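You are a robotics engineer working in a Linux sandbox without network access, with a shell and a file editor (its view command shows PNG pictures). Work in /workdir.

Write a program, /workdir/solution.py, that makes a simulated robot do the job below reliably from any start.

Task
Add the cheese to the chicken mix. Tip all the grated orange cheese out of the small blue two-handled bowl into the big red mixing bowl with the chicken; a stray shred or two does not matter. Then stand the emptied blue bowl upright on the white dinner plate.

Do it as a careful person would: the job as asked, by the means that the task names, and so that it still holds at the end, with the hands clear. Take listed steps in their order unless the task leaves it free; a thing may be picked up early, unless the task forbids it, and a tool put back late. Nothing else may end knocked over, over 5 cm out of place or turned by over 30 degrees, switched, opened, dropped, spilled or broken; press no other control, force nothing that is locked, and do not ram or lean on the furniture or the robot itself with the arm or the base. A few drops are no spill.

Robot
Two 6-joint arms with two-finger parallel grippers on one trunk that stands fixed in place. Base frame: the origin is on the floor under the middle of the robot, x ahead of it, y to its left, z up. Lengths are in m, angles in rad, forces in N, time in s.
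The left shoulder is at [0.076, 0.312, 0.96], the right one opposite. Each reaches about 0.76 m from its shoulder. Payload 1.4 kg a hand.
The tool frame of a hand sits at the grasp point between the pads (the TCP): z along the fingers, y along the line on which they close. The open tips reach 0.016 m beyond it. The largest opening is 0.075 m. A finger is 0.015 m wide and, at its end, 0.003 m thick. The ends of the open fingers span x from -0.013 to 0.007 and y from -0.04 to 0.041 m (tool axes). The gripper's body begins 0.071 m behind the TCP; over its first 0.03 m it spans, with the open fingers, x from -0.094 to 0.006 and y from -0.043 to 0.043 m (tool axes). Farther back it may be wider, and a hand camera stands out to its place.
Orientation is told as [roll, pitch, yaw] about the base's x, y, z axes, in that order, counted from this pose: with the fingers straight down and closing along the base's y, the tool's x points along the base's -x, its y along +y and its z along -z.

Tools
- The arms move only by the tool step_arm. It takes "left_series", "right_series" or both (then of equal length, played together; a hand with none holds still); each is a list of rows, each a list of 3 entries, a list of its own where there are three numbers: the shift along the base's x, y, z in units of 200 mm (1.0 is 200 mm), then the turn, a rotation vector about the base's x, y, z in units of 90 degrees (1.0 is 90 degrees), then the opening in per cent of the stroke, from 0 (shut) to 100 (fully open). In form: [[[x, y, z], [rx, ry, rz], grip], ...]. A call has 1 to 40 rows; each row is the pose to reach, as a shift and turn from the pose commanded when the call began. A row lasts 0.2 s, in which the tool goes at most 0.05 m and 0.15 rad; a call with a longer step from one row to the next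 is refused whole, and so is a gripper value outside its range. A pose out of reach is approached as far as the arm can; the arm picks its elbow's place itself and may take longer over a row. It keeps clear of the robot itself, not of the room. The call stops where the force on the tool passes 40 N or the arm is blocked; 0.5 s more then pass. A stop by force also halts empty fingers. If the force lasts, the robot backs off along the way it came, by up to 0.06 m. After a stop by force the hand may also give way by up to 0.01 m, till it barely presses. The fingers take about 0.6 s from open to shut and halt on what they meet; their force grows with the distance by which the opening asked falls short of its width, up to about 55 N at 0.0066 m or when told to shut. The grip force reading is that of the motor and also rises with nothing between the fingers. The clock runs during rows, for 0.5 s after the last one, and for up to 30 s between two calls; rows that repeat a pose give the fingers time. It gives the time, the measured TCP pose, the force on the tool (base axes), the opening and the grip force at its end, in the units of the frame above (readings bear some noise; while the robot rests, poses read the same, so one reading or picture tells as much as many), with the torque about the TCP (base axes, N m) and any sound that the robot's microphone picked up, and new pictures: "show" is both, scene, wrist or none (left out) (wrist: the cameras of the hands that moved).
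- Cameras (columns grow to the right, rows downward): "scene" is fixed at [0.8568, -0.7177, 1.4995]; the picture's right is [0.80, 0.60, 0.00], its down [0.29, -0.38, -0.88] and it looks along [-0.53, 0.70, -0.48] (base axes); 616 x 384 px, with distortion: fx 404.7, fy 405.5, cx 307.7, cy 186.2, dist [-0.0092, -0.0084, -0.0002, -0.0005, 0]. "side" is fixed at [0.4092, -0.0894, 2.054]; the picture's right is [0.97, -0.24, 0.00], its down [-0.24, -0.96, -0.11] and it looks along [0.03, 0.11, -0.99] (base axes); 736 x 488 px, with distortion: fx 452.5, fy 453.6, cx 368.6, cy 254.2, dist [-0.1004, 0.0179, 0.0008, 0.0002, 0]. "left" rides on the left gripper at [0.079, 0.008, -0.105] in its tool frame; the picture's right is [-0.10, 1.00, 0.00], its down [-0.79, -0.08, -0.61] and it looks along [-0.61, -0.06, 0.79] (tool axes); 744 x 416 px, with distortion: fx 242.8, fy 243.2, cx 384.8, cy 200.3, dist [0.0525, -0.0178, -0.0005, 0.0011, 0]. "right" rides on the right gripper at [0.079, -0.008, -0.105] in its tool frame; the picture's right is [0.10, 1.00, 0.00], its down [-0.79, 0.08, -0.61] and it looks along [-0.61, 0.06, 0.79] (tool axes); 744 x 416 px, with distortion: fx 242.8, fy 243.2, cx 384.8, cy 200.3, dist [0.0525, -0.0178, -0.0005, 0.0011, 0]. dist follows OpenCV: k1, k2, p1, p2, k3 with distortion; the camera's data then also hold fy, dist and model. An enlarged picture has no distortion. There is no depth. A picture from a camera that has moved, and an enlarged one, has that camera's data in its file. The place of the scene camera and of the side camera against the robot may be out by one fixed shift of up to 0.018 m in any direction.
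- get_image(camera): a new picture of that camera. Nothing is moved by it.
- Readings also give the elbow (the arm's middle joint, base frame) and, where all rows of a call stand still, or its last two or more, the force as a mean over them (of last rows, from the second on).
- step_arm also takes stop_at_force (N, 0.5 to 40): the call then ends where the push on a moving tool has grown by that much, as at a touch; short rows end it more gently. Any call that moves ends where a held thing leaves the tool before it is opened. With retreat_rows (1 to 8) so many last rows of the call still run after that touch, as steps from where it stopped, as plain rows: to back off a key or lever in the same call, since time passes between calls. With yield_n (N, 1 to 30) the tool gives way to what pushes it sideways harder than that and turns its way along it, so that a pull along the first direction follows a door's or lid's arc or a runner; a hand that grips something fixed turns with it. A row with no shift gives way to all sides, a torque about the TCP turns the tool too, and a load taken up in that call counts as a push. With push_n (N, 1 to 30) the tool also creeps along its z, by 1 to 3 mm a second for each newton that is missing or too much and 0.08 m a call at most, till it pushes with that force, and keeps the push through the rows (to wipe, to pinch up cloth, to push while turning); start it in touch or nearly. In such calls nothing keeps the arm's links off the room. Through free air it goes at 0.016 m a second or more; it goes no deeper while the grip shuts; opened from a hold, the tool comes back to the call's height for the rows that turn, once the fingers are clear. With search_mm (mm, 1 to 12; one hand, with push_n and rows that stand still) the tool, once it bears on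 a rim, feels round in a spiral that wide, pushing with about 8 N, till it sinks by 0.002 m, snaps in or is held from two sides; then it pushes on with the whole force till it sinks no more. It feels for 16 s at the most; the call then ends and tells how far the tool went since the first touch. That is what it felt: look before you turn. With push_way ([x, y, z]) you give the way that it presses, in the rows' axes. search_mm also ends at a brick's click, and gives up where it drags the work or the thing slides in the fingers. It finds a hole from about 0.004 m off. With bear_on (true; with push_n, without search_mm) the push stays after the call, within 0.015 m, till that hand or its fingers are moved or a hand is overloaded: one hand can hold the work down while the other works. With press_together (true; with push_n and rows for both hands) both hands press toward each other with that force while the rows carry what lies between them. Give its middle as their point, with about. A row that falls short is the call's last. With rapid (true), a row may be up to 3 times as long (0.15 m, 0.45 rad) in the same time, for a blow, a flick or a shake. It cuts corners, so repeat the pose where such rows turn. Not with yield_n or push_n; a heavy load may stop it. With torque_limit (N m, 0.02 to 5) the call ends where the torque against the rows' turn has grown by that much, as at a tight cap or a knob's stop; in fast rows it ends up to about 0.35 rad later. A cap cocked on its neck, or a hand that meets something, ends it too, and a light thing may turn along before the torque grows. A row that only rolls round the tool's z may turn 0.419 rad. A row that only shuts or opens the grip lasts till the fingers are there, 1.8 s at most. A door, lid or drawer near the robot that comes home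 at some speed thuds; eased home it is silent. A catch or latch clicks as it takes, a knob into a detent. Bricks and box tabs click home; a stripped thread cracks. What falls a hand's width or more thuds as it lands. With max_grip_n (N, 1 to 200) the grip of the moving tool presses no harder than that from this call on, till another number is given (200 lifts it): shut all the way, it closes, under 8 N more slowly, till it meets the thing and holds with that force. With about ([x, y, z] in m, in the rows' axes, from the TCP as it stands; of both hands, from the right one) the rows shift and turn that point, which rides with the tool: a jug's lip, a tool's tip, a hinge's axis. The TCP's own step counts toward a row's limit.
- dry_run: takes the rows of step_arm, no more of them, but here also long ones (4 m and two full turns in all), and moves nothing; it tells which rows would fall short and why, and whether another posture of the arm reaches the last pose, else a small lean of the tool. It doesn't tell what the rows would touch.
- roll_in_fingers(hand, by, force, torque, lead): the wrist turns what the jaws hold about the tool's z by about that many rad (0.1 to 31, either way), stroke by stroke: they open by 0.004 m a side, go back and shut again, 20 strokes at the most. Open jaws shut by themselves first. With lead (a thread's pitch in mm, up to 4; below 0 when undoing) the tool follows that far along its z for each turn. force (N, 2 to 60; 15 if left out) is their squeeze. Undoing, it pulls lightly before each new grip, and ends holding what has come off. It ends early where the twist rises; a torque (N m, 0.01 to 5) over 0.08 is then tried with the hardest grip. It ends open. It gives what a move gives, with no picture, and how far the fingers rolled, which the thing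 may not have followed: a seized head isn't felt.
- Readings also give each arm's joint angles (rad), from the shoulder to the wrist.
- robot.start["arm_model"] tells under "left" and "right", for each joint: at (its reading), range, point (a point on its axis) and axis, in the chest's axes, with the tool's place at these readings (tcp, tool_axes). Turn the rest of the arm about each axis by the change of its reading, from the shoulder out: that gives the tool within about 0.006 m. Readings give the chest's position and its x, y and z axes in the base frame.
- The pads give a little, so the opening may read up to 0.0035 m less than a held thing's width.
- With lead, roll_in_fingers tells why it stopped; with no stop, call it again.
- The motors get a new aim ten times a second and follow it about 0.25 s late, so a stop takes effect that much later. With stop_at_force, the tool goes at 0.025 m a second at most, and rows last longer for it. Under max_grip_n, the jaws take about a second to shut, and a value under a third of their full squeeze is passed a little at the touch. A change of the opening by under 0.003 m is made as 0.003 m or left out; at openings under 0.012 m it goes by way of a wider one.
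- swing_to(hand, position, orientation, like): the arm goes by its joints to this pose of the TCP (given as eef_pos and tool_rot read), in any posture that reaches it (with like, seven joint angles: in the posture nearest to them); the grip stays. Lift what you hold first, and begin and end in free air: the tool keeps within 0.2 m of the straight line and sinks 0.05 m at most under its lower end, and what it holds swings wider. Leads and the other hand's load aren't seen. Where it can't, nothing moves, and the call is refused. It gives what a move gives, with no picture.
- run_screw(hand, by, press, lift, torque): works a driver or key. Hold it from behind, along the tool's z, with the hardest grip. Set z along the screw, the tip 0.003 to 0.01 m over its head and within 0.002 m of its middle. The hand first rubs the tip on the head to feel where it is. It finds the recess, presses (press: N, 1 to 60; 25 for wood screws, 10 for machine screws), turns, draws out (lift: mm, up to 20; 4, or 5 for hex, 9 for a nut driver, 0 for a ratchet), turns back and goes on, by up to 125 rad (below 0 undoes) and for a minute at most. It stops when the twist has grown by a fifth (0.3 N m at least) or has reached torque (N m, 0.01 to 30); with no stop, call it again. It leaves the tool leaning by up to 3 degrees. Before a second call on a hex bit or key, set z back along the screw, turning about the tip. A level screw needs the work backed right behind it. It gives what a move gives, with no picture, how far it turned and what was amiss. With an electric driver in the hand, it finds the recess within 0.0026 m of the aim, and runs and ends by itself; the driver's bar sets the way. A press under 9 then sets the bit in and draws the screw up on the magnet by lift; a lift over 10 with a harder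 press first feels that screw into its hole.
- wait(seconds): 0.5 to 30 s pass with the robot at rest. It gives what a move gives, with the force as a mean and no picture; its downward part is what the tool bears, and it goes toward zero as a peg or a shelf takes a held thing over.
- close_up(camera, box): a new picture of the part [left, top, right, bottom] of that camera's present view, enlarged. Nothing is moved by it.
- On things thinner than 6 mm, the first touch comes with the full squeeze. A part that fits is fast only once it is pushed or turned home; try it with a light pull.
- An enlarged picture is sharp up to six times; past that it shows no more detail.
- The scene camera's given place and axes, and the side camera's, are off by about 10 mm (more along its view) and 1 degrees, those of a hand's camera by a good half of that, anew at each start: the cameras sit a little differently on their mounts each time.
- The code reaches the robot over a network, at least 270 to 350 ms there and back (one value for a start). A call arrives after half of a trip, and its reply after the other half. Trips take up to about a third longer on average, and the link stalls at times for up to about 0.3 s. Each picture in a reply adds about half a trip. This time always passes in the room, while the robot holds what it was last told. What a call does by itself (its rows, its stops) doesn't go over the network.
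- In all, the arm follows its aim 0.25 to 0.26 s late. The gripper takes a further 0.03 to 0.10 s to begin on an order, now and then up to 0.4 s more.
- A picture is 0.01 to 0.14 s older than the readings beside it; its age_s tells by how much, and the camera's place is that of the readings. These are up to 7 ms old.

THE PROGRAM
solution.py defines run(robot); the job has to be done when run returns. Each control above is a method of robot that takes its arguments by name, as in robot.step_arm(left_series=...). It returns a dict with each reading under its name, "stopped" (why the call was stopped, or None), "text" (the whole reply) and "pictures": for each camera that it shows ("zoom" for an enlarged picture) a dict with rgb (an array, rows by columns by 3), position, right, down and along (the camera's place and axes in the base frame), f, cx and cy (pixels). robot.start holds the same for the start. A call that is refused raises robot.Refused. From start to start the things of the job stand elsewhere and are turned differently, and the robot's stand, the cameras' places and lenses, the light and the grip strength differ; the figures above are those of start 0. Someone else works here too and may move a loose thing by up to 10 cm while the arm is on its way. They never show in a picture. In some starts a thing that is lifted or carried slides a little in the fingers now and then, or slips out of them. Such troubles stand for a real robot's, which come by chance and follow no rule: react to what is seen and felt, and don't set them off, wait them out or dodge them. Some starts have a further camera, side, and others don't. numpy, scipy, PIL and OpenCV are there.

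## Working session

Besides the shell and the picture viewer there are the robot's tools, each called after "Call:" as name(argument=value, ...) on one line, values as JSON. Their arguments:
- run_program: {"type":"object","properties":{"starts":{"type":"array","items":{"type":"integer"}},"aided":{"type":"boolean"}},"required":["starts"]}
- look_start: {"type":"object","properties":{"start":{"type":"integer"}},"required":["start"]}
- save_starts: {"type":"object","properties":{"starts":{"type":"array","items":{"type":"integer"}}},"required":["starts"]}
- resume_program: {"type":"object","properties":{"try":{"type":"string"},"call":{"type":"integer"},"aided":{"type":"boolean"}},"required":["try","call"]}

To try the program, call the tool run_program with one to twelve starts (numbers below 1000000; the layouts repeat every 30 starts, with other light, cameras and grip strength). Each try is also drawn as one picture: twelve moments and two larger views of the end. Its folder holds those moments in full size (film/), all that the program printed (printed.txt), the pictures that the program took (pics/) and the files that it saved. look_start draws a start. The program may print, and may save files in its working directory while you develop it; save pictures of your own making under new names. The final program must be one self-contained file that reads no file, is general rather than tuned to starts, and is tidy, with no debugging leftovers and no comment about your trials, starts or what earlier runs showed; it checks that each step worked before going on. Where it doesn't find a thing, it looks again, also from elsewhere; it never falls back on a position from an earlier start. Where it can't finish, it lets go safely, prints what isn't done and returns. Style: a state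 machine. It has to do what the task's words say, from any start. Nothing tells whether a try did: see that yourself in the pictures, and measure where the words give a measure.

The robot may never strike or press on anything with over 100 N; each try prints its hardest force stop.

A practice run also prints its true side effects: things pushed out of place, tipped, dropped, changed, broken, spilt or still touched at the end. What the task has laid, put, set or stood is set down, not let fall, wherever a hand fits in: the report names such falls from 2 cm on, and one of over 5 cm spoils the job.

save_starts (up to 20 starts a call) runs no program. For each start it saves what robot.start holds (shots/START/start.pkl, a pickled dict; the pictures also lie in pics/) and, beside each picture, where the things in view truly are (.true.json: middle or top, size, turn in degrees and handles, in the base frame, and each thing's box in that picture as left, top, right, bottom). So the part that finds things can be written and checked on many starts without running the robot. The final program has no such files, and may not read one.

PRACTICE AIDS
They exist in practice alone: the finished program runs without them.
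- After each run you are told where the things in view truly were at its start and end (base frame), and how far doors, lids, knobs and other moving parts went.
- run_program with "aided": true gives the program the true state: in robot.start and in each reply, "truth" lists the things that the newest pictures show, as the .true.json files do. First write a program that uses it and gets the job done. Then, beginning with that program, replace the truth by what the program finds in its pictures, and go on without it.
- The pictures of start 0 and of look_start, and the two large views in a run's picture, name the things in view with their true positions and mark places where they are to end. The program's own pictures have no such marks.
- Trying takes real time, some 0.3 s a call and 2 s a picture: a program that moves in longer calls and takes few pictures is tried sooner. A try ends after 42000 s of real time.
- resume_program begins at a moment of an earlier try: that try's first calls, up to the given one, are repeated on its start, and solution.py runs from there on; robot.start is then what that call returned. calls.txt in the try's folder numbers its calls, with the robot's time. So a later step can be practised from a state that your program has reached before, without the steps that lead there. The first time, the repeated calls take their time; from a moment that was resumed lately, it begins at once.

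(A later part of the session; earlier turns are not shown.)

```bash
cd /workdir; cat > lst.py <<'E'
import pickle,json,glob,numpy as np
for i in range(40):
    s=pickle.load(open(f'shots/{i}/start.pkl','rb'))
    th={}
    for f in glob.glob(f'shots/{i}/pics/*.true.json'):
        for t in json.load(open(f))['things']: th[t['name']]=t
    print(i,list(s['pictures']), 'L',s['left_eef_pos'],'R',s['right_eef_pos'], 'scene',s['pictures']['scene']['position'])
    for n in ['cheese bowl','mixing bowl','dinner plate']:
        t=th.get(n)
        print('    ',n,t and (t['centre'],t['size'],t['yaw'],t['foot_top_z']))
    print('    ',[(n,t['centre'][:2]) for n,t in th.items() if n not in ['cheese bowl','mixing bowl','dinner plate']])
E
python3 lst.py
```

```text
0 ['scene', 'right', 'left', 'side'] L [0.2368, 0.4626, 1.0345] R [0.3051, -0.3004, 0.8841] scene [ 0.8568 -0.7177  1.4995]
     cheese bowl ([0.476, -0.298, 0.946], [0.118, 0.154, 0.072], -141.0, [0.91, 0.982])
     mixing bowl ([0.57, 0.02, 0.966], [0.275, 0.275, 0.112], -90.0, [0.91, 1.022])
     dinner plate ([0.52, 0.32, 0.922], [0.27, 0.266, 0.025], -90.0, [0.91, 0.935])
     [('spoon rest', [0.687, -0.285]), ('wooden spoon', [0.687, -0.295]), ('right pan cupboard door', [0.409, -0.453])]
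1 ['scene', 'right', 'left', 'side'] L [0.3066, 0.3019, 0.8844] R [0.3099, -0.5522, 0.8848] scene [ 0.4285 -1.0352  1.4292]
     cheese bowl ([0.502, -0.35, 0.946], [0.118, 0.154, 0.072], 67.0, [0.91, 0.982])
     mixing bowl ([0.62, -0.08, 0.966], [0.275, 0.275, 0.112], -90.0, [0.91, 1.022])
     dinner plate ([0.552, 0.291, 0.922], [0.27, 0.266, 0.025], 83.0, [0.91, 0.935])
     [('top worktop unit drawer', [0.658, 0.32]), ('right pan cupboard door', [0.459, -0.553]), ('second worktop unit drawer', [0.658, 0.32])]
2 ['scene', 'right', 'left', 'side'] L [0.3073, 0.2992, 0.8854] R [0.2996, -0.5615, 0.8868] scene [0.6716 1.2423 1.3594]
     cheese bowl ([0.538, -0.37, 0.946], [0.118, 0.154, 0.072], 34.0, [0.91, 0.982])
     mixing bowl ([0.67, -0.08, 0.966], [0.275, 0.275, 0.112], -90.0, [0.91, 1.022])
     dinner plate ([0.586, 0.235, 0.922], [0.27, 0.266, 0.025], 177.0, [0.91, 0.935])
     [('top worktop unit drawer', [0.708, 0.32]), ('right pan cupboard door', [0.509, -0.553])]
3 ['scene', 'right', 'left', 'side'] L [0.2412, 0.4641, 1.0332] R [0.2938, -0.3782, 0.8847] scene [ 0.8355 -0.749   1.4556]
     cheese bowl ([0.454, -0.302, 0.946], [0.118, 0.154, 0.072], 171.0, [0.91, 0.982])
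     mixing bowl ([0.57, 0.02, 0.966], [0.275, 0.275, 0.112], -90.0, [0.91, 1.022])
     dinner plate ([0.501, 0.382, 0.922], [0.27, 0.266, 0.025], -179.0, [0.91, 0.935])
     [('wooden spoon', [0.687, -0.295]), ('right pan cupboard door', [0.409, -0.453]), ('spoon rest', [0.687, -0.285]), ('top worktop unit drawer', [0.608, 0.42])]
4 ['scene', 'right', 'left', 'side'] L [0.3065, 0.2999, 0.8856] R [0.3068, -0.3005, 0.8845] scene [0.5782 1.2985 1.3887]
     cheese bowl ([0.523, -0.341, 0.946], [0.118, 0.154, 0.072], -168.0, [0.91, 0.982])
     mixing bowl ([0.67, 0.02, 0.966], [0.275, 0.275, 0.112], -90.0, [0.91, 1.022])
     dinner plate ([0.588, 0.344, 0.922], [0.27, 0.266, 0.025], -9.0, [0.91, 0.935])
     [('top worktop unit drawer', [0.708, 0.42])]
5 ['scene', 'right', 'left', 'side'] L [0.2394, 0.4629, 1.0348] R [0.3048, -0.3002, 0.8836] scene [0.7303 0.8447 1.4676]
     cheese bowl ([0.543, -0.324, 0.946], [0.118, 0.154, 0.072], -170.0, [0.91, 0.982])
     mixing bowl ([0.57, -0.03, 0.966], [0.275, 0.275, 0.112], -90.0, [0.91, 1.022])
     dinner plate ([0.491, 0.279, 0.922], [0.27, 0.266, 0.025], -169.0, [0.91, 0.935])
     [('spoon rest', [0.687, -0.335]), ('wooden spoon', [0.687, -0.345]), ('right pan cupboard door', [0.409, -0.503]), ('left pan cupboard door', [0.409, -0.077])]
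6 ['scene', 'right', 'left', 'side'] L [0.3067, 0.2999, 0.8852] R [0.3071, -0.3002, 0.8844] scene [ 0.5245 -0.8387  1.3137]
     cheese bowl ([0.544, -0.261, 0.946], [0.118, 0.154, 0.072], -82.0, [0.91, 0.982])
     mixing bowl ([0.67, 0.02, 0.966], [0.275, 0.275, 0.112], -90.0, [0.91, 1.022])
     dinner plate ([0.591, 0.391, 0.922], [0.27, 0.266, 0.025], -176.0, [0.91, 0.935])
     [('top worktop unit drawer', [0.708, 0.42])]
7 ['scene', 'right', 'left', 'side'] L [0.3068, 0.2984, 0.8853] R [0.3994, -0.3029, 0.8852] scene [0.2376 0.7928 1.4959]
     cheese bowl ([0.577, -0.277, 0.946], [0.118, 0.154, 0.072], -22.0, [0.91, 0.982])
     mixing bowl ([0.67, 0.02, 0.966], [0.275, 0.275, 0.112], -90.0, [0.91, 1.022])
     dinner plate ([0.62, 0.32, 0.922], [0.27, 0.266, 0.025], -90.0, [0.91, 0.935])
     [('spoon rest', [0.787, -0.285]), ('wooden spoon', [0.787, -0.295]), ('right pan cupboard door', [0.509, -0.453]), ('top worktop unit drawer', [0.708, 0.42])]
8 ['scene', 'right', 'left', 'side'] L [0.397, 0.2997, 0.8858] R [0.3155, -0.5487, 0.886] scene [0.256  0.8565 1.4298]
     cheese bowl ([0.609, -0.36, 0.946], [0.118, 0.154, 0.072], -71.0, [0.91, 0.982])
     mixing bowl ([0.72, -0.03, 0.966], [0.275, 0.275, 0.112], -90.0, [0.91, 1.022])
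     dinner plate ([0.67, 0.27, 0.922], [0.27, 0.266, 0.025], -90.0, [0.91, 0.935])
     [('top worktop unit drawer', [0.758, 0.37]), ('second worktop unit drawer', [0.758, 0.37]), ('right pan cupboard door', [0.559, -0.503])]
9 ['scene', 'right', 'left', 'side'] L [0.2363, 0.4631, 1.0345] R [0.3063, -0.3005, 0.8843] scene [0.9386 0.7874 1.5244]
     cheese bowl ([0.519, -0.322, 0.946], [0.118, 0.154, 0.072], -67.0, [0.91, 0.982])
     mixing bowl ([0.57, 0.02, 0.966], [0.275, 0.275, 0.112], -90.0, [0.91, 1.022])
     dinner plate ([0.479, 0.384, 0.922], [0.27, 0.266, 0.025], -93.0, [0.91, 0.935])
     [('spoon rest', [0.687, -0.285]), ('wooden spoon', [0.687, -0.295]), ('right pan cupboard door', [0.409, -0.453])]
10 ['scene', 'right', 'left', 'side'] L [0.307, 0.3002, 0.8847] R [0.2958, -0.5686, 0.8878] scene [ 1.0414 -0.8849  1.4997]
     cheese bowl ([0.576, -0.469, 0.946], [0.118, 0.154, 0.072], 31.0, [0.91, 0.982])
     mixing bowl ([0.612, -0.044, 0.966], [0.275, 0.275, 0.112], -171.0, [0.91, 1.022])
     dinner plate ([0.578, 0.261, 0.922], [0.27, 0.266, 0.025], 1.0, [0.91, 0.935])
     [('top worktop unit drawer', [0.708, 0.32]), ('right pan cupboard door', [0.509, -0.553])]
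11 ['scene', 'right', 'left', 'side'] L [0.3068, 0.2985, 1.0328] R [0.2396, -0.4655, 1.0347] scene [ 0.7229 -0.8469  1.4513]
     cheese bowl ([0.432, -0.276, 0.946], [0.118, 0.154, 0.072], -163.0, [0.91, 0.982])
     mixing bowl ([0.52, -0.03, 0.966], [0.275, 0.275, 0.112], -90.0, [0.91, 1.022])
     dinner plate ([0.448, 0.289, 0.922], [0.27, 0.266, 0.025], 102.0, [0.91, 0.935])
     [('top worktop unit drawer', [0.558, 0.37]), ('wooden spoon', [0.637, -0.345]), ('spoon rest', [0.637, -0.335])]
12 ['scene', 'right', 'left', 'side'] L [0.3056, 0.3011, 0.8845] R [0.3064, -0.3025, 0.8842] scene [0.435  0.9225 1.419 ]
     cheese bowl ([0.534, -0.259, 0.946], [0.118, 0.154, 0.072], -23.0, [0.91, 0.982])
     mixing bowl ([0.67, 0.02, 0.966], [0.275, 0.275, 0.112], -90.0, [0.91, 1.022])
     dinner plate ([0.62, 0.32, 0.922], [0.27, 0.266, 0.025], -90.0, [0.91, 0.935])
     [('top worktop unit drawer', [0.708, 0.42])]
13 ['scene', 'right', 'left', 'side'] L [0.2888, 0.3741, 0.8841] R [0.2829, -0.5745, 0.8866] scene [0.7334 0.8379 1.319 ]
     cheese bowl ([0.464, -0.439, 0.946], [0.118, 0.154, 0.072], 95.0, [0.91, 0.982])
     mixing bowl ([0.57, -0.08, 0.966], [0.275, 0.275, 0.112], -90.0, [0.91, 1.022])
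     dinner plate ([0.52, 0.22, 0.922], [0.27, 0.266, 0.025], -90.0, [0.91, 0.935])
     [('top worktop unit drawer', [0.608, 0.32]), ('right pan cupboard door', [0.409, -0.553]), ('second worktop unit drawer', [0.608, 0.32]), ('wooden spoon', [0.687, -0.395])]
14 ['scene', 'right', 'left', 'side'] L [0.2904, 0.3775, 0.8859] R [0.2806, -0.5791, 0.8905] scene [0.8638 0.7478 1.464 ]
     cheese bowl ([0.456, -0.45, 0.946], [0.118, 0.154, 0.072], -135.0, [0.91, 0.982])
     mixing bowl ([0.57, -0.08, 0.966], [0.275, 0.275, 0.112], -90.0, [0.91, 1.022])
     dinner plate ([0.52, 0.22, 0.922], [0.27, 0.266, 0.025], -90.0, [0.91, 0.935])
     [('top worktop unit drawer', [0.608, 0.32]), ('right pan cupboard door', [0.409, -0.553]), ('second worktop unit drawer', [0.608, 0.32]), ('wooden spoon', [0.687, -0.395])]
15 ['scene', 'right', 'left', 'side'] L [0.306, 0.3004, 0.8854] R [0.3034, -0.3024, 0.885] scene [0.5235 0.8302 1.4483]
     cheese bowl ([0.605, -0.352, 0.946], [0.118, 0.154, 0.072], 7.0, [0.91, 0.982])
     mixing bowl ([0.62, -0.03, 0.966], [0.275, 0.275, 0.112], -90.0, [0.91, 1.022])
     dinner plate ([0.57, 0.27, 0.922], [0.27, 0.266, 0.025], -90.0, [0.91, 0.935])
     [('top worktop unit drawer', [0.658, 0.37]), ('spoon rest', [0.737, -0.335]), ('second worktop unit drawer', [0.658, 0.37]), ('wooden spoon', [0.737, -0.345])]
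16 ['scene', 'right', 'left', 'side'] L [0.3068, 0.3002, 0.8842] R [0.3042, -0.5608, 0.8869] scene [ 0.6884 -1.0277  1.4833]
     cheese bowl ([0.574, -0.381, 0.946], [0.118, 0.154, 0.072], 176.0, [0.91, 0.982])
     mixing bowl ([0.67, -0.08, 0.966], [0.275, 0.275, 0.112], -90.0, [0.91, 1.022])
     dinner plate ([0.574, 0.254, 0.922], [0.27, 0.266, 0.025], 84.0, [0.91, 0.935])
     [('top worktop unit drawer', [0.708, 0.32]), ('right pan cupboard door', [0.509, -0.553])]
17 ['scene', 'right', 'left', 'side'] L [0.3061, 0.3, 0.8846] R [0.304, -0.5589, 0.887] scene [0.2116 0.8522 1.5533]
     cheese bowl ([0.563, -0.414, 0.946], [0.118, 0.154, 0.072], 123.0, [0.91, 0.982])
     mixing bowl ([0.62, -0.08, 0.966], [0.275, 0.275, 0.112], -90.0, [0.91, 1.022])
     dinner plate ([0.545, 0.313, 0.922], [0.27, 0.266, 0.025], -81.0, [0.91, 0.935])
     [('top worktop unit drawer', [0.658, 0.32]), ('right pan cupboard door', [0.459, -0.553]), ('second worktop unit drawer', [0.658, 0.32])]
18 ['scene', 'right', 'left', 'side'] L [0.3064, 0.3013, 0.8847] R [0.3066, -0.302, 0.8842] scene [0.3422 0.8794 1.5178]
     cheese bowl ([0.55, -0.26, 0.946], [0.118, 0.154, 0.072], -4.0, [0.91, 0.982])
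     mixing bowl ([0.67, 0.02, 0.966], [0.275, 0.275, 0.112], -90.0, [0.91, 1.022])
     dinner plate ([0.62, 0.32, 0.922], [0.27, 0.266, 0.025], -90.0, [0.91, 0.935])
     [('top worktop unit drawer', [0.708, 0.42])]
19 ['scene', 'right', 'left', 'side'] L [0.2367, 0.4631, 1.0343] R [0.3184, -0.5463, 0.8858] scene [0.8344 0.8411 1.4829]
     cheese bowl ([0.502, -0.387, 0.946], [0.118, 0.154, 0.072], 132.0, [0.91, 0.982])
     mixing bowl ([0.474, -0.023, 0.966], [0.275, 0.275, 0.112], 86.0, [0.91, 1.022])
     dinner plate ([0.487, 0.336, 0.922], [0.27, 0.266, 0.025], -12.0, [0.91, 0.935])
     [('right pan cupboard door', [0.409, -0.503]), ('wooden spoon', [0.687, -0.345]), ('ramekin', [0.73, -0.575]), ('spoon rest', [0.687, -0.335])]
20 ['scene', 'right', 'left', 'side'] L [0.2989, 0.2439, 0.8856] R [0.321, -0.5425, 0.8875] scene [1.0246 0.8543 1.438 ]
     cheese bowl ([0.583, -0.421, 0.946], [0.118, 0.154, 0.072], -147.0, [0.91, 0.982])
     mixing bowl ([0.64, -0.005, 0.966], [0.275, 0.275, 0.112], -94.0, [0.91, 1.022])
     dinner plate ([0.532, 0.365, 0.922], [0.27, 0.266, 0.025], -175.0, [0.91, 0.935])
     [('top worktop unit drawer', [0.658, 0.37]), ('right pan cupboard door', [0.459, -0.503]), ('wooden spoon', [0.737, -0.345])]
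21 ['scene', 'right', 'left', 'side'] L [0.3082, 0.3, 0.8864] R [0.301, -0.5598, 0.8868] scene [0.6742 1.204  1.519 ]
     cheese bowl ([0.555, -0.357, 0.946], [0.118, 0.154, 0.072], 97.0, [0.91, 0.982])
     mixing bowl ([0.67, -0.08, 0.966], [0.275, 0.275, 0.112], -90.0, [0.91, 1.022])
     dinner plate ([0.619, 0.23, 0.922], [0.27, 0.266, 0.025], -89.0, [0.91, 0.935])
     [('top worktop unit drawer', [0.708, 0.32]), ('right pan cupboard door', [0.509, -0.553])]
22 ['scene', 'right', 'left', 'side'] L [0.2925, 0.3785, 0.8855] R [0.2909, -0.5683, 0.8869] scene [1.0598 0.6844 1.43  ]
     cheese bowl ([0.499, -0.438, 0.946], [0.118, 0.154, 0.072], -23.0, [0.91, 0.982])
     mixing bowl ([0.585, -0.065, 0.966], [0.275, 0.275, 0.112], 0.0, [0.91, 1.022])
     dinner plate ([0.505, 0.254, 0.922], [0.27, 0.266, 0.025], -5.0, [0.91, 0.935])
     [('top worktop unit drawer', [0.608, 0.32]), ('right pan cupboard door', [0.409, -0.553]), ('second worktop unit drawer', [0.608, 0.32]), ('wooden spoon', [0.687, -0.395]), ('spoon rest', [0.687, -0.385]), ('ramekin', [0.73, -0.625])]
23 ['scene', 'right', 'left', 'side'] L [0.2375, 0.4642, 1.0348] R [0.3064, -0.3004, 0.8845] scene [1.1839 0.6669 1.3026]
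     cheese bowl ([0.522, -0.22, 0.946], [0.118, 0.154, 0.072], 100.0, [0.91, 0.982])
     mixing bowl ([0.57, 0.02, 0.966], [0.275, 0.275, 0.112], -90.0, [0.91, 1.022])
     dinner plate ([0.487, 0.35, 0.922], [0.27, 0.266, 0.025], 84.0, [0.91, 0.935])
     [('spoon rest', [0.687, -0.285]), ('wooden spoon', [0.687, -0.295]), ('right pan cupboard door', [0.409, -0.453])]
24 ['scene', 'right', 'left', 'side'] L [0.3074, 0.3001, 0.885] R [0.3028, -0.2977, 0.8846] scene [0.8207 0.8345 1.5239]
     cheese bowl ([0.504, -0.326, 0.946], [0.118, 0.154, 0.072], -151.0, [0.91, 0.982])
     mixing bowl ([0.62, -0.03, 0.966], [0.275, 0.275, 0.112], -90.0, [0.91, 1.022])
     dinner plate ([0.541, 0.333, 0.922], [0.27, 0.266, 0.025], -167.0, [0.91, 0.935])
     [('top worktop unit drawer', [0.658, 0.37]), ('second worktop unit drawer', [0.658, 0.37]), ('spoon rest', [0.737, -0.335]), ('wooden spoon', [0.737, -0.345])]
25 ['scene', 'right', 'left', 'side'] L [0.3039, 0.2986, 0.8862] R [0.3068, -0.2999, 0.8848] scene [0.2216 0.9018 1.4439]
     cheese bowl ([0.538, -0.252, 0.946], [0.118, 0.154, 0.072], -156.0, [0.91, 0.982])
     mixing bowl ([0.663, 0.046, 0.966], [0.275, 0.275, 0.112], -90.0, [0.91, 1.022])
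     dinner plate ([0.612, 0.355, 0.922], [0.27, 0.266, 0.025], -93.0, [0.91, 0.935])
     [('top worktop unit drawer', [0.708, 0.42])]
26 ['scene', 'right', 'left', 'side'] L [0.3067, 0.3003, 0.8852] R [0.2927, -0.5676, 0.8868] scene [0.9655 1.1673 1.395 ]
     cheese bowl ([0.473, -0.418, 0.946], [0.118, 0.154, 0.072], -177.0, [0.91, 0.982])
     mixing bowl ([0.62, -0.08, 0.966], [0.275, 0.275, 0.112], -90.0, [0.91, 1.022])
     dinner plate ([0.537, 0.256, 0.922], [0.27, 0.266, 0.025], -99.0, [0.91, 0.935])
     [('top worktop unit drawer', [0.658, 0.32]), ('right pan cupboard door', [0.459, -0.553]), ('second worktop unit drawer', [0.658, 0.32])]
27 ['scene', 'right', 'left', 'side'] L [0.2998, 0.2443, 0.8853] R [0.3055, -0.5565, 0.8867] scene [1.228  0.6198 1.3258]
     cheese bowl ([0.562, -0.41, 0.946], [0.118, 0.154, 0.072], -71.0, [0.91, 0.982])
     mixing bowl ([0.62, -0.03, 0.966], [0.275, 0.275, 0.112], -90.0, [0.91, 1.022])
     dinner plate ([0.532, 0.27, 0.922], [0.27, 0.266, 0.025], -3.0, [0.91, 0.935])
     [('top worktop unit drawer', [0.658, 0.37]), ('right pan cupboard door', [0.459, -0.503])]
28 ['scene', 'right', 'left', 'side'] L [0.2379, 0.4611, 1.0346] R [0.3063, -0.5552, 0.8888] scene [0.8913 0.8626 1.3701]
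     cheese bowl ([0.484, -0.398, 0.946], [0.118, 0.154, 0.072], -99.0, [0.91, 0.982])
     mixing bowl ([0.611, -0.042, 0.966], [0.275, 0.275, 0.112], 95.0, [0.91, 1.022])
     dinner plate ([0.491, 0.291, 0.922], [0.27, 0.266, 0.025], 177.0, [0.91, 0.935])
     [('right pan cupboard door', [0.409, -0.553]), ('wooden spoon', [0.687, -0.395]), ('spoon rest', [0.687, -0.385]), ('ramekin', [0.73, -0.625])]
29 ['scene', 'right', 'left', 'side'] L [0.3066, 0.2998, 0.8851] R [0.2509, -0.6008, 0.8904] scene [1.0446 0.6426 1.3539]
     cheese bowl ([0.463, -0.492, 0.946], [0.118, 0.154, 0.072], -172.0, [0.91, 0.982])
     mixing bowl ([0.608, -0.164, 0.966], [0.275, 0.275, 0.112], -91.0, [0.91, 1.022])
     dinner plate ([0.507, 0.159, 0.922], [0.27, 0.266, 0.025], 95.0, [0.91, 0.935])
     [('top worktop unit drawer', [0.608, 0.22]), ('second worktop unit drawer', [0.608, 0.22]), ('right pan cupboard door', [0.409, -0.653]), ('wooden spoon', [0.687, -0.495]), ('spoon rest', [0.687, -0.485])]
30 ['scene', 'right', 'left', 'side'] L [0.238, 0.4612, 1.0343] R [0.306, -0.2997, 0.8842] scene [0.9847 0.7481 1.3926]
     cheese bowl ([0.476, -0.298, 0.946], [0.118, 0.154, 0.072], -141.0, [0.91, 0.982])
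     mixing bowl ([0.57, 0.02, 0.966], [0.275, 0.275, 0.112], -90.0, [0.91, 1.022])
     dinner plate ([0.52, 0.32, 0.922], [0.27, 0.266, 0.025], -90.0, [0.91, 0.935])
     [('spoon rest', [0.687, -0.285]), ('wooden spoon', [0.687, -0.295]), ('right pan cupboard door', [0.409, -0.453]), ('top worktop unit drawer', [0.608, 0.42])]
31 ['scene', 'right', 'left', 'side'] L [0.3062, 0.2992, 0.8844] R [0.3078, -0.5524, 0.887] scene [0.4496 0.9384 1.3365]
     cheese bowl ([0.502, -0.35, 0.946], [0.118, 0.154, 0.072], 67.0, [0.91, 0.982])
     mixing bowl ([0.62, -0.08, 0.966], [0.275, 0.275, 0.112], -90.0, [0.91, 1.022])
     dinner plate ([0.552, 0.291, 0.922], [0.27, 0.266, 0.025], 83.0, [0.91, 0.935])
     [('top worktop unit drawer', [0.658, 0.32]), ('right pan cupboard door', [0.459, -0.553]), ('second worktop unit drawer', [0.658, 0.32])]
32 ['scene', 'right', 'left', 'side'] L [0.3068, 0.3002, 0.8854] R [0.2992, -0.5619, 0.8869] scene [0.7025 1.2279 1.421 ]
     cheese bowl ([0.538, -0.37, 0.946], [0.118, 0.154, 0.072], 34.0, [0.91, 0.982])
     mixing bowl ([0.67, -0.08, 0.966], [0.275, 0.275, 0.112], -90.0, [0.91, 1.022])
     dinner plate ([0.586, 0.235, 0.922], [0.27, 0.266, 0.025], 177.0, [0.91, 0.935])
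     [('top worktop unit drawer', [0.708, 0.32]), ('right pan cupboard door', [0.509, -0.553])]
33 ['scene', 'right', 'left', 'side'] L [0.2395, 0.4658, 1.0348] R [0.2952, -0.3759, 0.8847] scene [ 1.0922 -1.0127  1.4879]
     cheese bowl ([0.455, -0.303, 0.946], [0.118, 0.154, 0.072], 172.0, [0.91, 0.982])
     mixing bowl ([0.57, 0.02, 0.966], [0.275, 0.275, 0.112], -90.0, [0.91, 1.022])
     dinner plate ([0.501, 0.382, 0.922], [0.27, 0.266, 0.025], -179.0, [0.91, 0.935])
     [('wooden spoon', [0.687, -0.295]), ('right pan cupboard door', [0.409, -0.453]), ('spoon rest', [0.687, -0.285]), ('top worktop unit drawer', [0.608, 0.42])]
34 ['scene', 'right', 'left', 'side'] L [0.3067, 0.2992, 0.8853] R [0.3065, -0.3022, 0.8841] scene [ 0.525  -0.8827  1.341 ]
     cheese bowl ([0.523, -0.341, 0.946], [0.118, 0.154, 0.072], -168.0, [0.91, 0.982])
     mixing bowl ([0.67, 0.02, 0.966], [0.275, 0.275, 0.112], -90.0, [0.91, 1.022])
     dinner plate ([0.588, 0.344, 0.922], [0.27, 0.266, 0.025], -9.0, [0.91, 0.935])
     [('top worktop unit drawer', [0.708, 0.42])]
35 ['scene', 'right', 'left', 'side'] L [0.2384, 0.4644, 1.0348] R [0.3043, -0.3007, 0.8851] scene [0.7356 0.8606 1.4257]
     cheese bowl ([0.543, -0.324, 0.946], [0.118, 0.154, 0.072], -170.0, [0.91, 0.982])
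     mixing bowl ([0.57, -0.03, 0.966], [0.275, 0.275, 0.112], -90.0, [0.91, 1.022])
     dinner plate ([0.491, 0.279, 0.922], [0.27, 0.266, 0.025], -169.0, [0.91, 0.935])
     [('spoon rest', [0.687, -0.335]), ('wooden spoon', [0.687, -0.345]), ('right pan cupboard door', [0.409, -0.503]), ('left pan cupboard door', [0.409, -0.077])]
36 ['scene', 'right', 'left', 'side'] L [0.3064, 0.2998, 0.8849] R [0.3073, -0.2977, 0.8844] scene [0.6283 1.0293 1.3534]
     cheese bowl ([0.544, -0.261, 0.946], [0.118, 0.154, 0.072], -82.0, [0.91, 0.982])
     mixing bowl ([0.67, 0.02, 0.966], [0.275, 0.275, 0.112], -90.0, [0.91, 1.022])
     dinner plate ([0.591, 0.391, 0.922], [0.27, 0.266, 0.025], -176.0, [0.91, 0.935])
     [('top worktop unit drawer', [0.708, 0.42])]
37 ['scene', 'right', 'left', 'side'] L [0.3064, 0.3024, 0.885] R [0.3992, -0.2995, 0.8849] scene [0.2068 0.8027 1.4399]
     cheese bowl ([0.577, -0.277, 0.946], [0.118, 0.154, 0.072], -22.0, [0.91, 0.982])
     mixing bowl ([0.67, 0.02, 0.966], [0.275, 0.275, 0.112], -90.0, [0.91, 1.022])
     dinner plate ([0.62, 0.32, 0.922], [0.27, 0.266, 0.025], -90.0, [0.91, 0.935])
     [('spoon rest', [0.787, -0.285]), ('wooden spoon', [0.787, -0.295]), ('right pan cupboard door', [0.509, -0.453]), ('top worktop unit drawer', [0.708, 0.42])]
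38 ['scene', 'right', 'left', 'side'] L [0.3968, 0.2998, 0.8856] R [0.3152, -0.5488, 0.8864] scene [0.7519 1.2371 1.5364]
     cheese bowl ([0.609, -0.36, 0.946], [0.118, 0.154, 0.072], -71.0, [0.91, 0.982])
     mixing bowl ([0.72, -0.03, 0.966], [0.275, 0.275, 0.112], -90.0, [0.91, 1.022])
     dinner plate ([0.67, 0.27, 0.922], [0.27, 0.266, 0.025], -90.0, [0.91, 0.935])
     [('top worktop unit drawer', [0.758, 0.37]), ('second worktop unit drawer', [0.758, 0.37]), ('right pan cupboard door', [0.559, -0.503])]
39 ['scene', 'right', 'left', 'side'] L [0.2365, 0.4629, 1.0346] R [0.3071, -0.302, 0.8842] scene [0.4485 0.9306 1.5136]
     cheese bowl ([0.519, -0.322, 0.946], [0.118, 0.154, 0.072], -67.0, [0.91, 0.982])
     mixing bowl ([0.57, 0.02, 0.966], [0.275, 0.275, 0.112], -90.0, [0.91, 1.022])
     dinner plate ([0.479, 0.384, 0.922], [0.27, 0.266, 0.025], -93.0, [0.91, 0.935])
     [('spoon rest', [0.687, -0.285]), ('wooden spoon', [0.687, -0.295]), ('right pan cupboard door', [0.409, -0.453])]
```

```bash
cd /workdir; mkdir -p view; cat > mont.py <<'E'
import pickle,cv2,numpy as np,sys
def mont(ims,cols,w,h):
    rows=(len(ims)+cols-1)//cols
    M=np.zeros((rows*h,cols*w,3),np.uint8)
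    for i,im in enumerate(ims):
        M[i//cols*h:(i//cols+1)*h,i%cols*w:(i%cols+1)*w]=cv2.resize(im,(w,h),interpolation=cv2.INTER_AREA)
    return M
if __name__=='__main__':
  for cam in ['scene','side']:
    for k in range(2):
        ims=[]
        for i in range(k*15,k*15+15):
            s=pickle.load(open(f'shots/{i}/start.pkl','rb'))
            if cam in s['pictures']:
                im=s['pictures'][cam]['rgb'][:,:,::-1].copy()
                cv2.putText(im,str(i),(10,40),0,1.3,(0,255,255),3)
                ims.append(im)
        cv2.imwrite(f'view/{cam}{k}.png',mont(ims,4,500,312))
E
python3 mont.py
```

```text
(no output)
```

View /workdir/view/scene0.png

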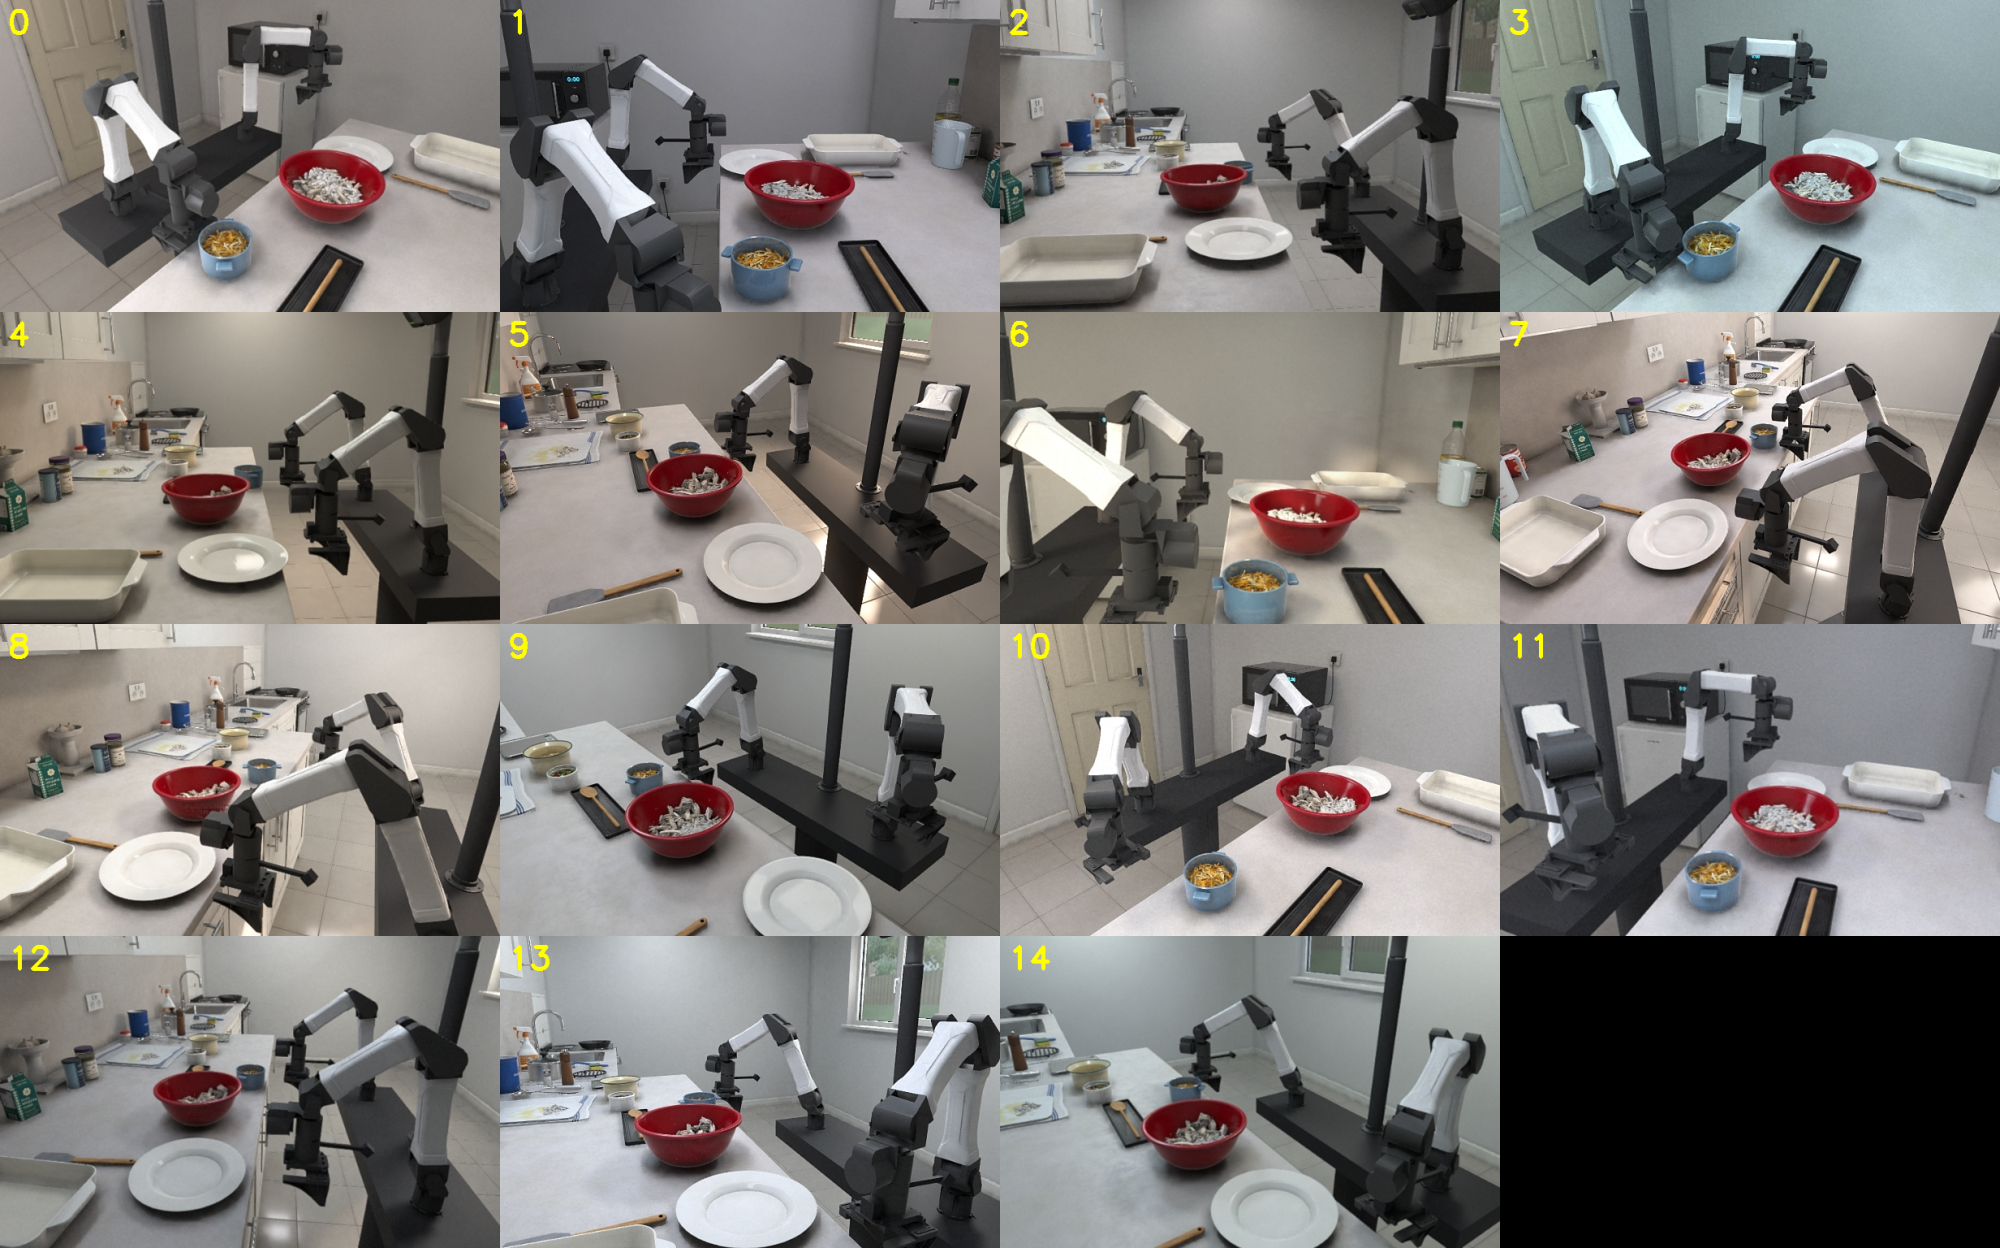

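View /workdir/view/side0.png

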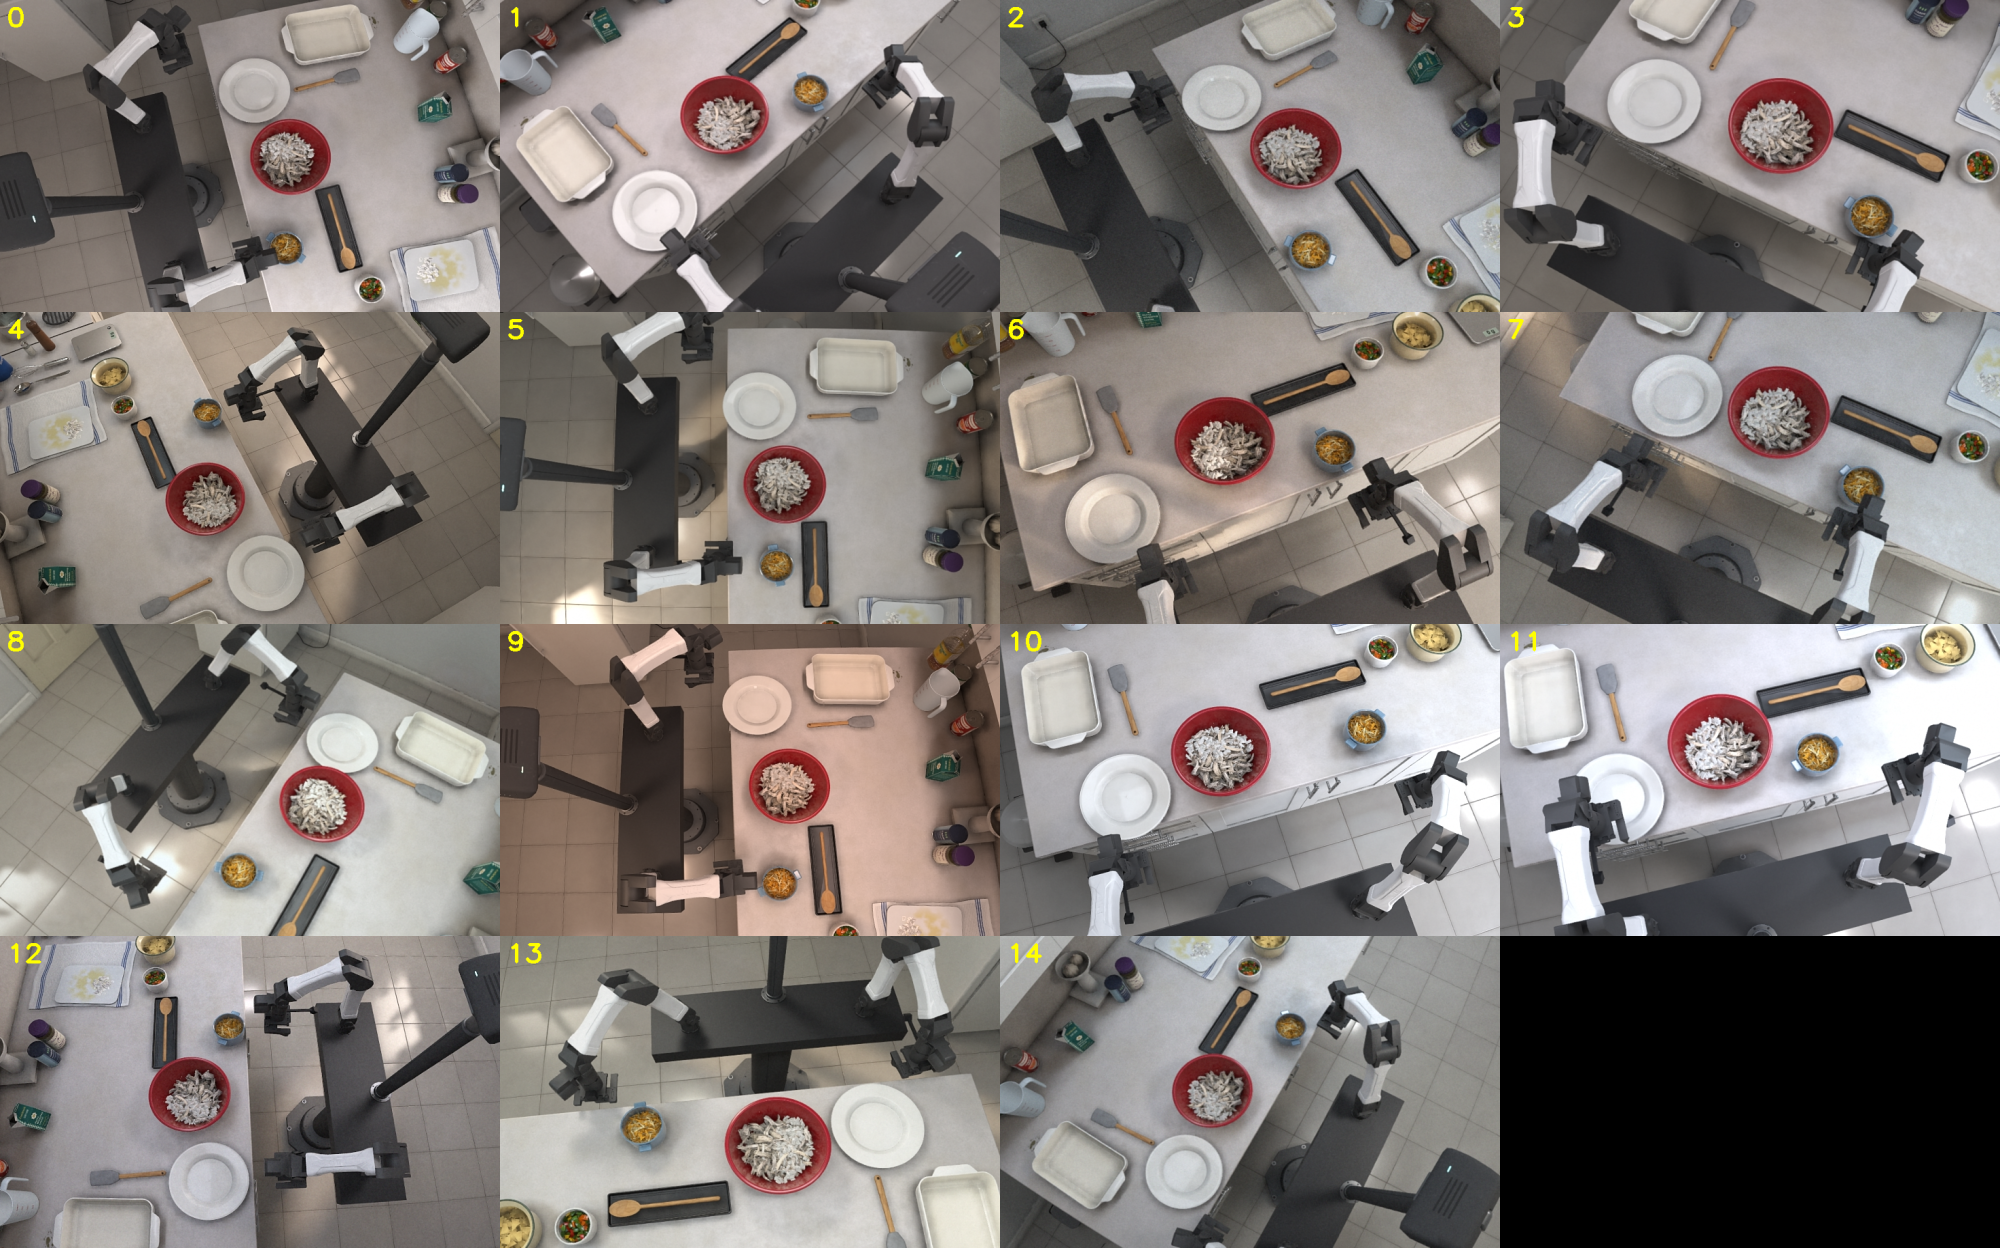

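```bash
cd /workdir; cat > solution.py <<'E'
import numpy as np, pickle, time
from scipy.spatial.transform import Rotation as Rot
R0=np.diag([-1.,1,-1])
def pose(r,h): return np.array(r[h+'_eef_pos']), Rot.from_euler('xyz',r[h+'_tool_rot']).as_matrix()@R0
def proj(c,P):
    d=np.array(P)-c['position']; z=d@c['along']
    return c['cx']+c['f']*d@c['right']/z, c['cy']+c['f']*d@c['down']/z
def run(robot):
    r=robot.start
    print(r['truth'])
    T={t['name']:t for t in (r['truth']['things'] if isinstance(r['truth'],dict) else r['truth'])}
    b=np.array(T['cheese bowl']['centre'])
    for cam in ['scene','side']:
        u,v=proj(r['pictures'][cam],b)
        z=robot.close_up(camera=cam,box=[int(u-55),int(v-45),int(u+55),int(v+45)])
        print(z['text']); print({k:(v if k!='rgb' else v.shape) for k,v in z['pictures']['zoom'].items()})
    p,R=pose(r,'right'); cp,cR=p,R
    def go(p1,R1,g,show='wrist'):
        nonlocal cp,cR
        d=p1-cp; w=Rot.from_matrix(R1@cR.T).as_rotvec()
        n=int(max(np.linalg.norm(d)/0.03,np.linalg.norm(w)/0.1))+1
        rows=[[list(d*(i+1)/n/0.2),list(w*(i+1)/n/(np.pi/2)),g] for i in range(n)]
        rows+=rows[-1:]*2
        t=time.time()
        o=robot.step_arm(right_series=rows,show=show); cp,cR=p1,R1
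        print('cmd',p1,time.time()-t); print(o['text']); 
        return o
    go(p+[-0.02,0,0.2],R0,100)
    o=go(np.array([b[0]-0.06,b[1],1.12]),R0,100,'both')
    print(o.keys()); print(o['truth'])
    o=go(np.array([b[0]-0.03,b[1],1.05]),R0,100,'both')
    z=robot.close_up(camera='right',box=[250,100,520,330])
    Ry=Rot.from_rotvec([0,-0.6,0]).as_matrix()
    o=go(np.array([b[0]-0.07,b[1],1.05]),Ry@R0,50,'both')
    o=go(np.array([b[0]-0.07,b[1],1.05]),Ry@R0,0,'both')
    for cam in ['scene','side']:
        u,v=proj(r['pictures'][cam],[b[0]-0.12,b[1],1.12])
        z=robot.close_up(camera=cam,box=[int(u-110),int(v-90),int(u+110),int(v+90)])
    print(robot.dry_run(right_series=[[[0,1,0.3],[0,0,0],0],[[0,3,0.3],[0,0,0],0]]))
E
```

```text
(no output)
```

Call:
run_program(starts=[0], aided=true)

```text
start 0: the program crashed; ended at 12 s after 10 calls; force stops 0; side effects: none; picture: runs/004_start0/film.png
truly, at the start (base frame, m): cheese bowl middle [0.476, -0.298, 0.946], turned -141.0 degrees; mixing bowl middle [0.57, 0.02, 0.966], turned -90.0 degrees; dinner plate middle [0.52, 0.32, 0.922], turned -90.0 degrees; spoon rest middle [0.687, -0.285, 0.917], turned -89.0 degrees; wooden spoon middle [0.687, -0.295, 0.922], turned -89.0 degrees; right pan cupboard door middle [0.409, -0.453, 0.511], turned to 0.0 degrees (shut 0.0, open 108.0)
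truly, at the end (base frame, m): cheese bowl middle [0.476, -0.298, 0.946], turned -141.0 degrees; mixing bowl middle [0.57, 0.02, 0.966], turned -90.0 degrees; dinner plate middle [0.52, 0.32, 0.922], turned -90.0 degrees; wooden spoon middle [0.687, -0.295, 0.922], turned -89.0 degrees; spoon rest middle [0.687, -0.285, 0.917], turned -89.0 degrees
truly, parts that move: right pan cupboard door turns from 0 (shut) to 108 (open) degrees: 0 at the start, 0 to 0 on the way, 0 at the end
out the tool's z of: [2.094, -2.094]
chest position: [-0.0, -0.0, 0.96]
chest axes: [[1.0, 0.0, 0.0], [0.0, 1.0, 0.0], [0.0, 0.0, 1.0]]
cmd [ 0.406 -0.298  1.05 ] 2.498645305633545
time_s: 9.3
left_eef_pos: [0.2368, 0.4625, 1.0345]
left_tool_rot: [0.007, 0.0, 0.005]
left_force: [-0.4, -1.1, 0.5]
left_mean force: [0.21, 0.11, 0.25]
left_torque: [0.03, -0.02, -0.03]
left_opening: 0.0752
left_gripper_force: 0.1
left_joint angles: [-0.632, 0.024, 0.0, 1.585, 1.529, 1.576, -0.627]
left_elbow: [0.081, 0.3161, 1.2239]
right_eef_pos: [0.2882, -0.3001, 0.966]
right_tool_rot: [0.002, -0.607, -0.002]
right_force: [2.0, 0.1, 1.9]
right_mean force: [2.02, -0.7, 2.37]
right_torque: [-0.01, 0.04, 0.0]
right_opening: 0.038
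right_gripper_force: 0.1
right_joint angles: [-0.003, -0.581, 0.0, 2.361, 0.754, 1.567, -0.002]
right_elbow: [-0.065, -0.3002, 1.181]
right joints allow a turn about the tool's z of: [2.269, -2.269]
chest position: [-0.0, -0.0, 0.96]
chest axes: [[1.0, 0.0, 0.0], [0.0, 1.0, 0.0], [0.0, 0.0, 1.0]]
cmd [ 0.406 -0.298  1.05 ] 1.8851172924041748
time_s: 11.2
left_eef_pos: [0.2368, 0.4625, 1.0345]
left_tool_rot: [0.007, 0.0, 0.005]
left_force: [0.6, -0.2, -0.1]
left_mean force: [0.03, 0.09, 0.15]
left_torque: [-0.01, 0.0, -0.04]
left_opening: 0.0752
left_gripper_force: 0.0
left_joint angles: [-0.632, 0.024, 0.0, 1.585, 1.529, 1.576, -0.627]
left_elbow: [0.081, 0.3161, 1.2239]
right_eef_pos: [0.2881, -0.2998, 0.966]
right_tool_rot: [0.002, -0.607, 0.0]
right_force: [1.4, -0.3, 1.3]
right_mean force: [1.35, -0.8, 1.21]
right_torque: [-0.03, 0.02, 0.02]
right_opening: 0.0
right_gripper_force: 42.4
right_joint angles: [-0.002, -0.581, 0.0, 2.361, 0.754, 1.567, -0.002]
right_elbow: [-0.065, -0.3002, 1.181]
right joints allow a turn about the tool's z of: [2.269, -2.269]
chest position: [-0.0, -0.0, 0.96]
chest axes: [[1.0, 0.0, 0.0], [0.0, 1.0, 0.0], [0.0, 0.0, 1.0]]
Traceback (most recent call last):
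  File "solution.py", line 38, in run
    z=robot.close_up(camera=cam,box=[int(u-110),int(v-90),int(u+110),int(v+90)])
Refused: 503 is not a number from 0 to 488
```

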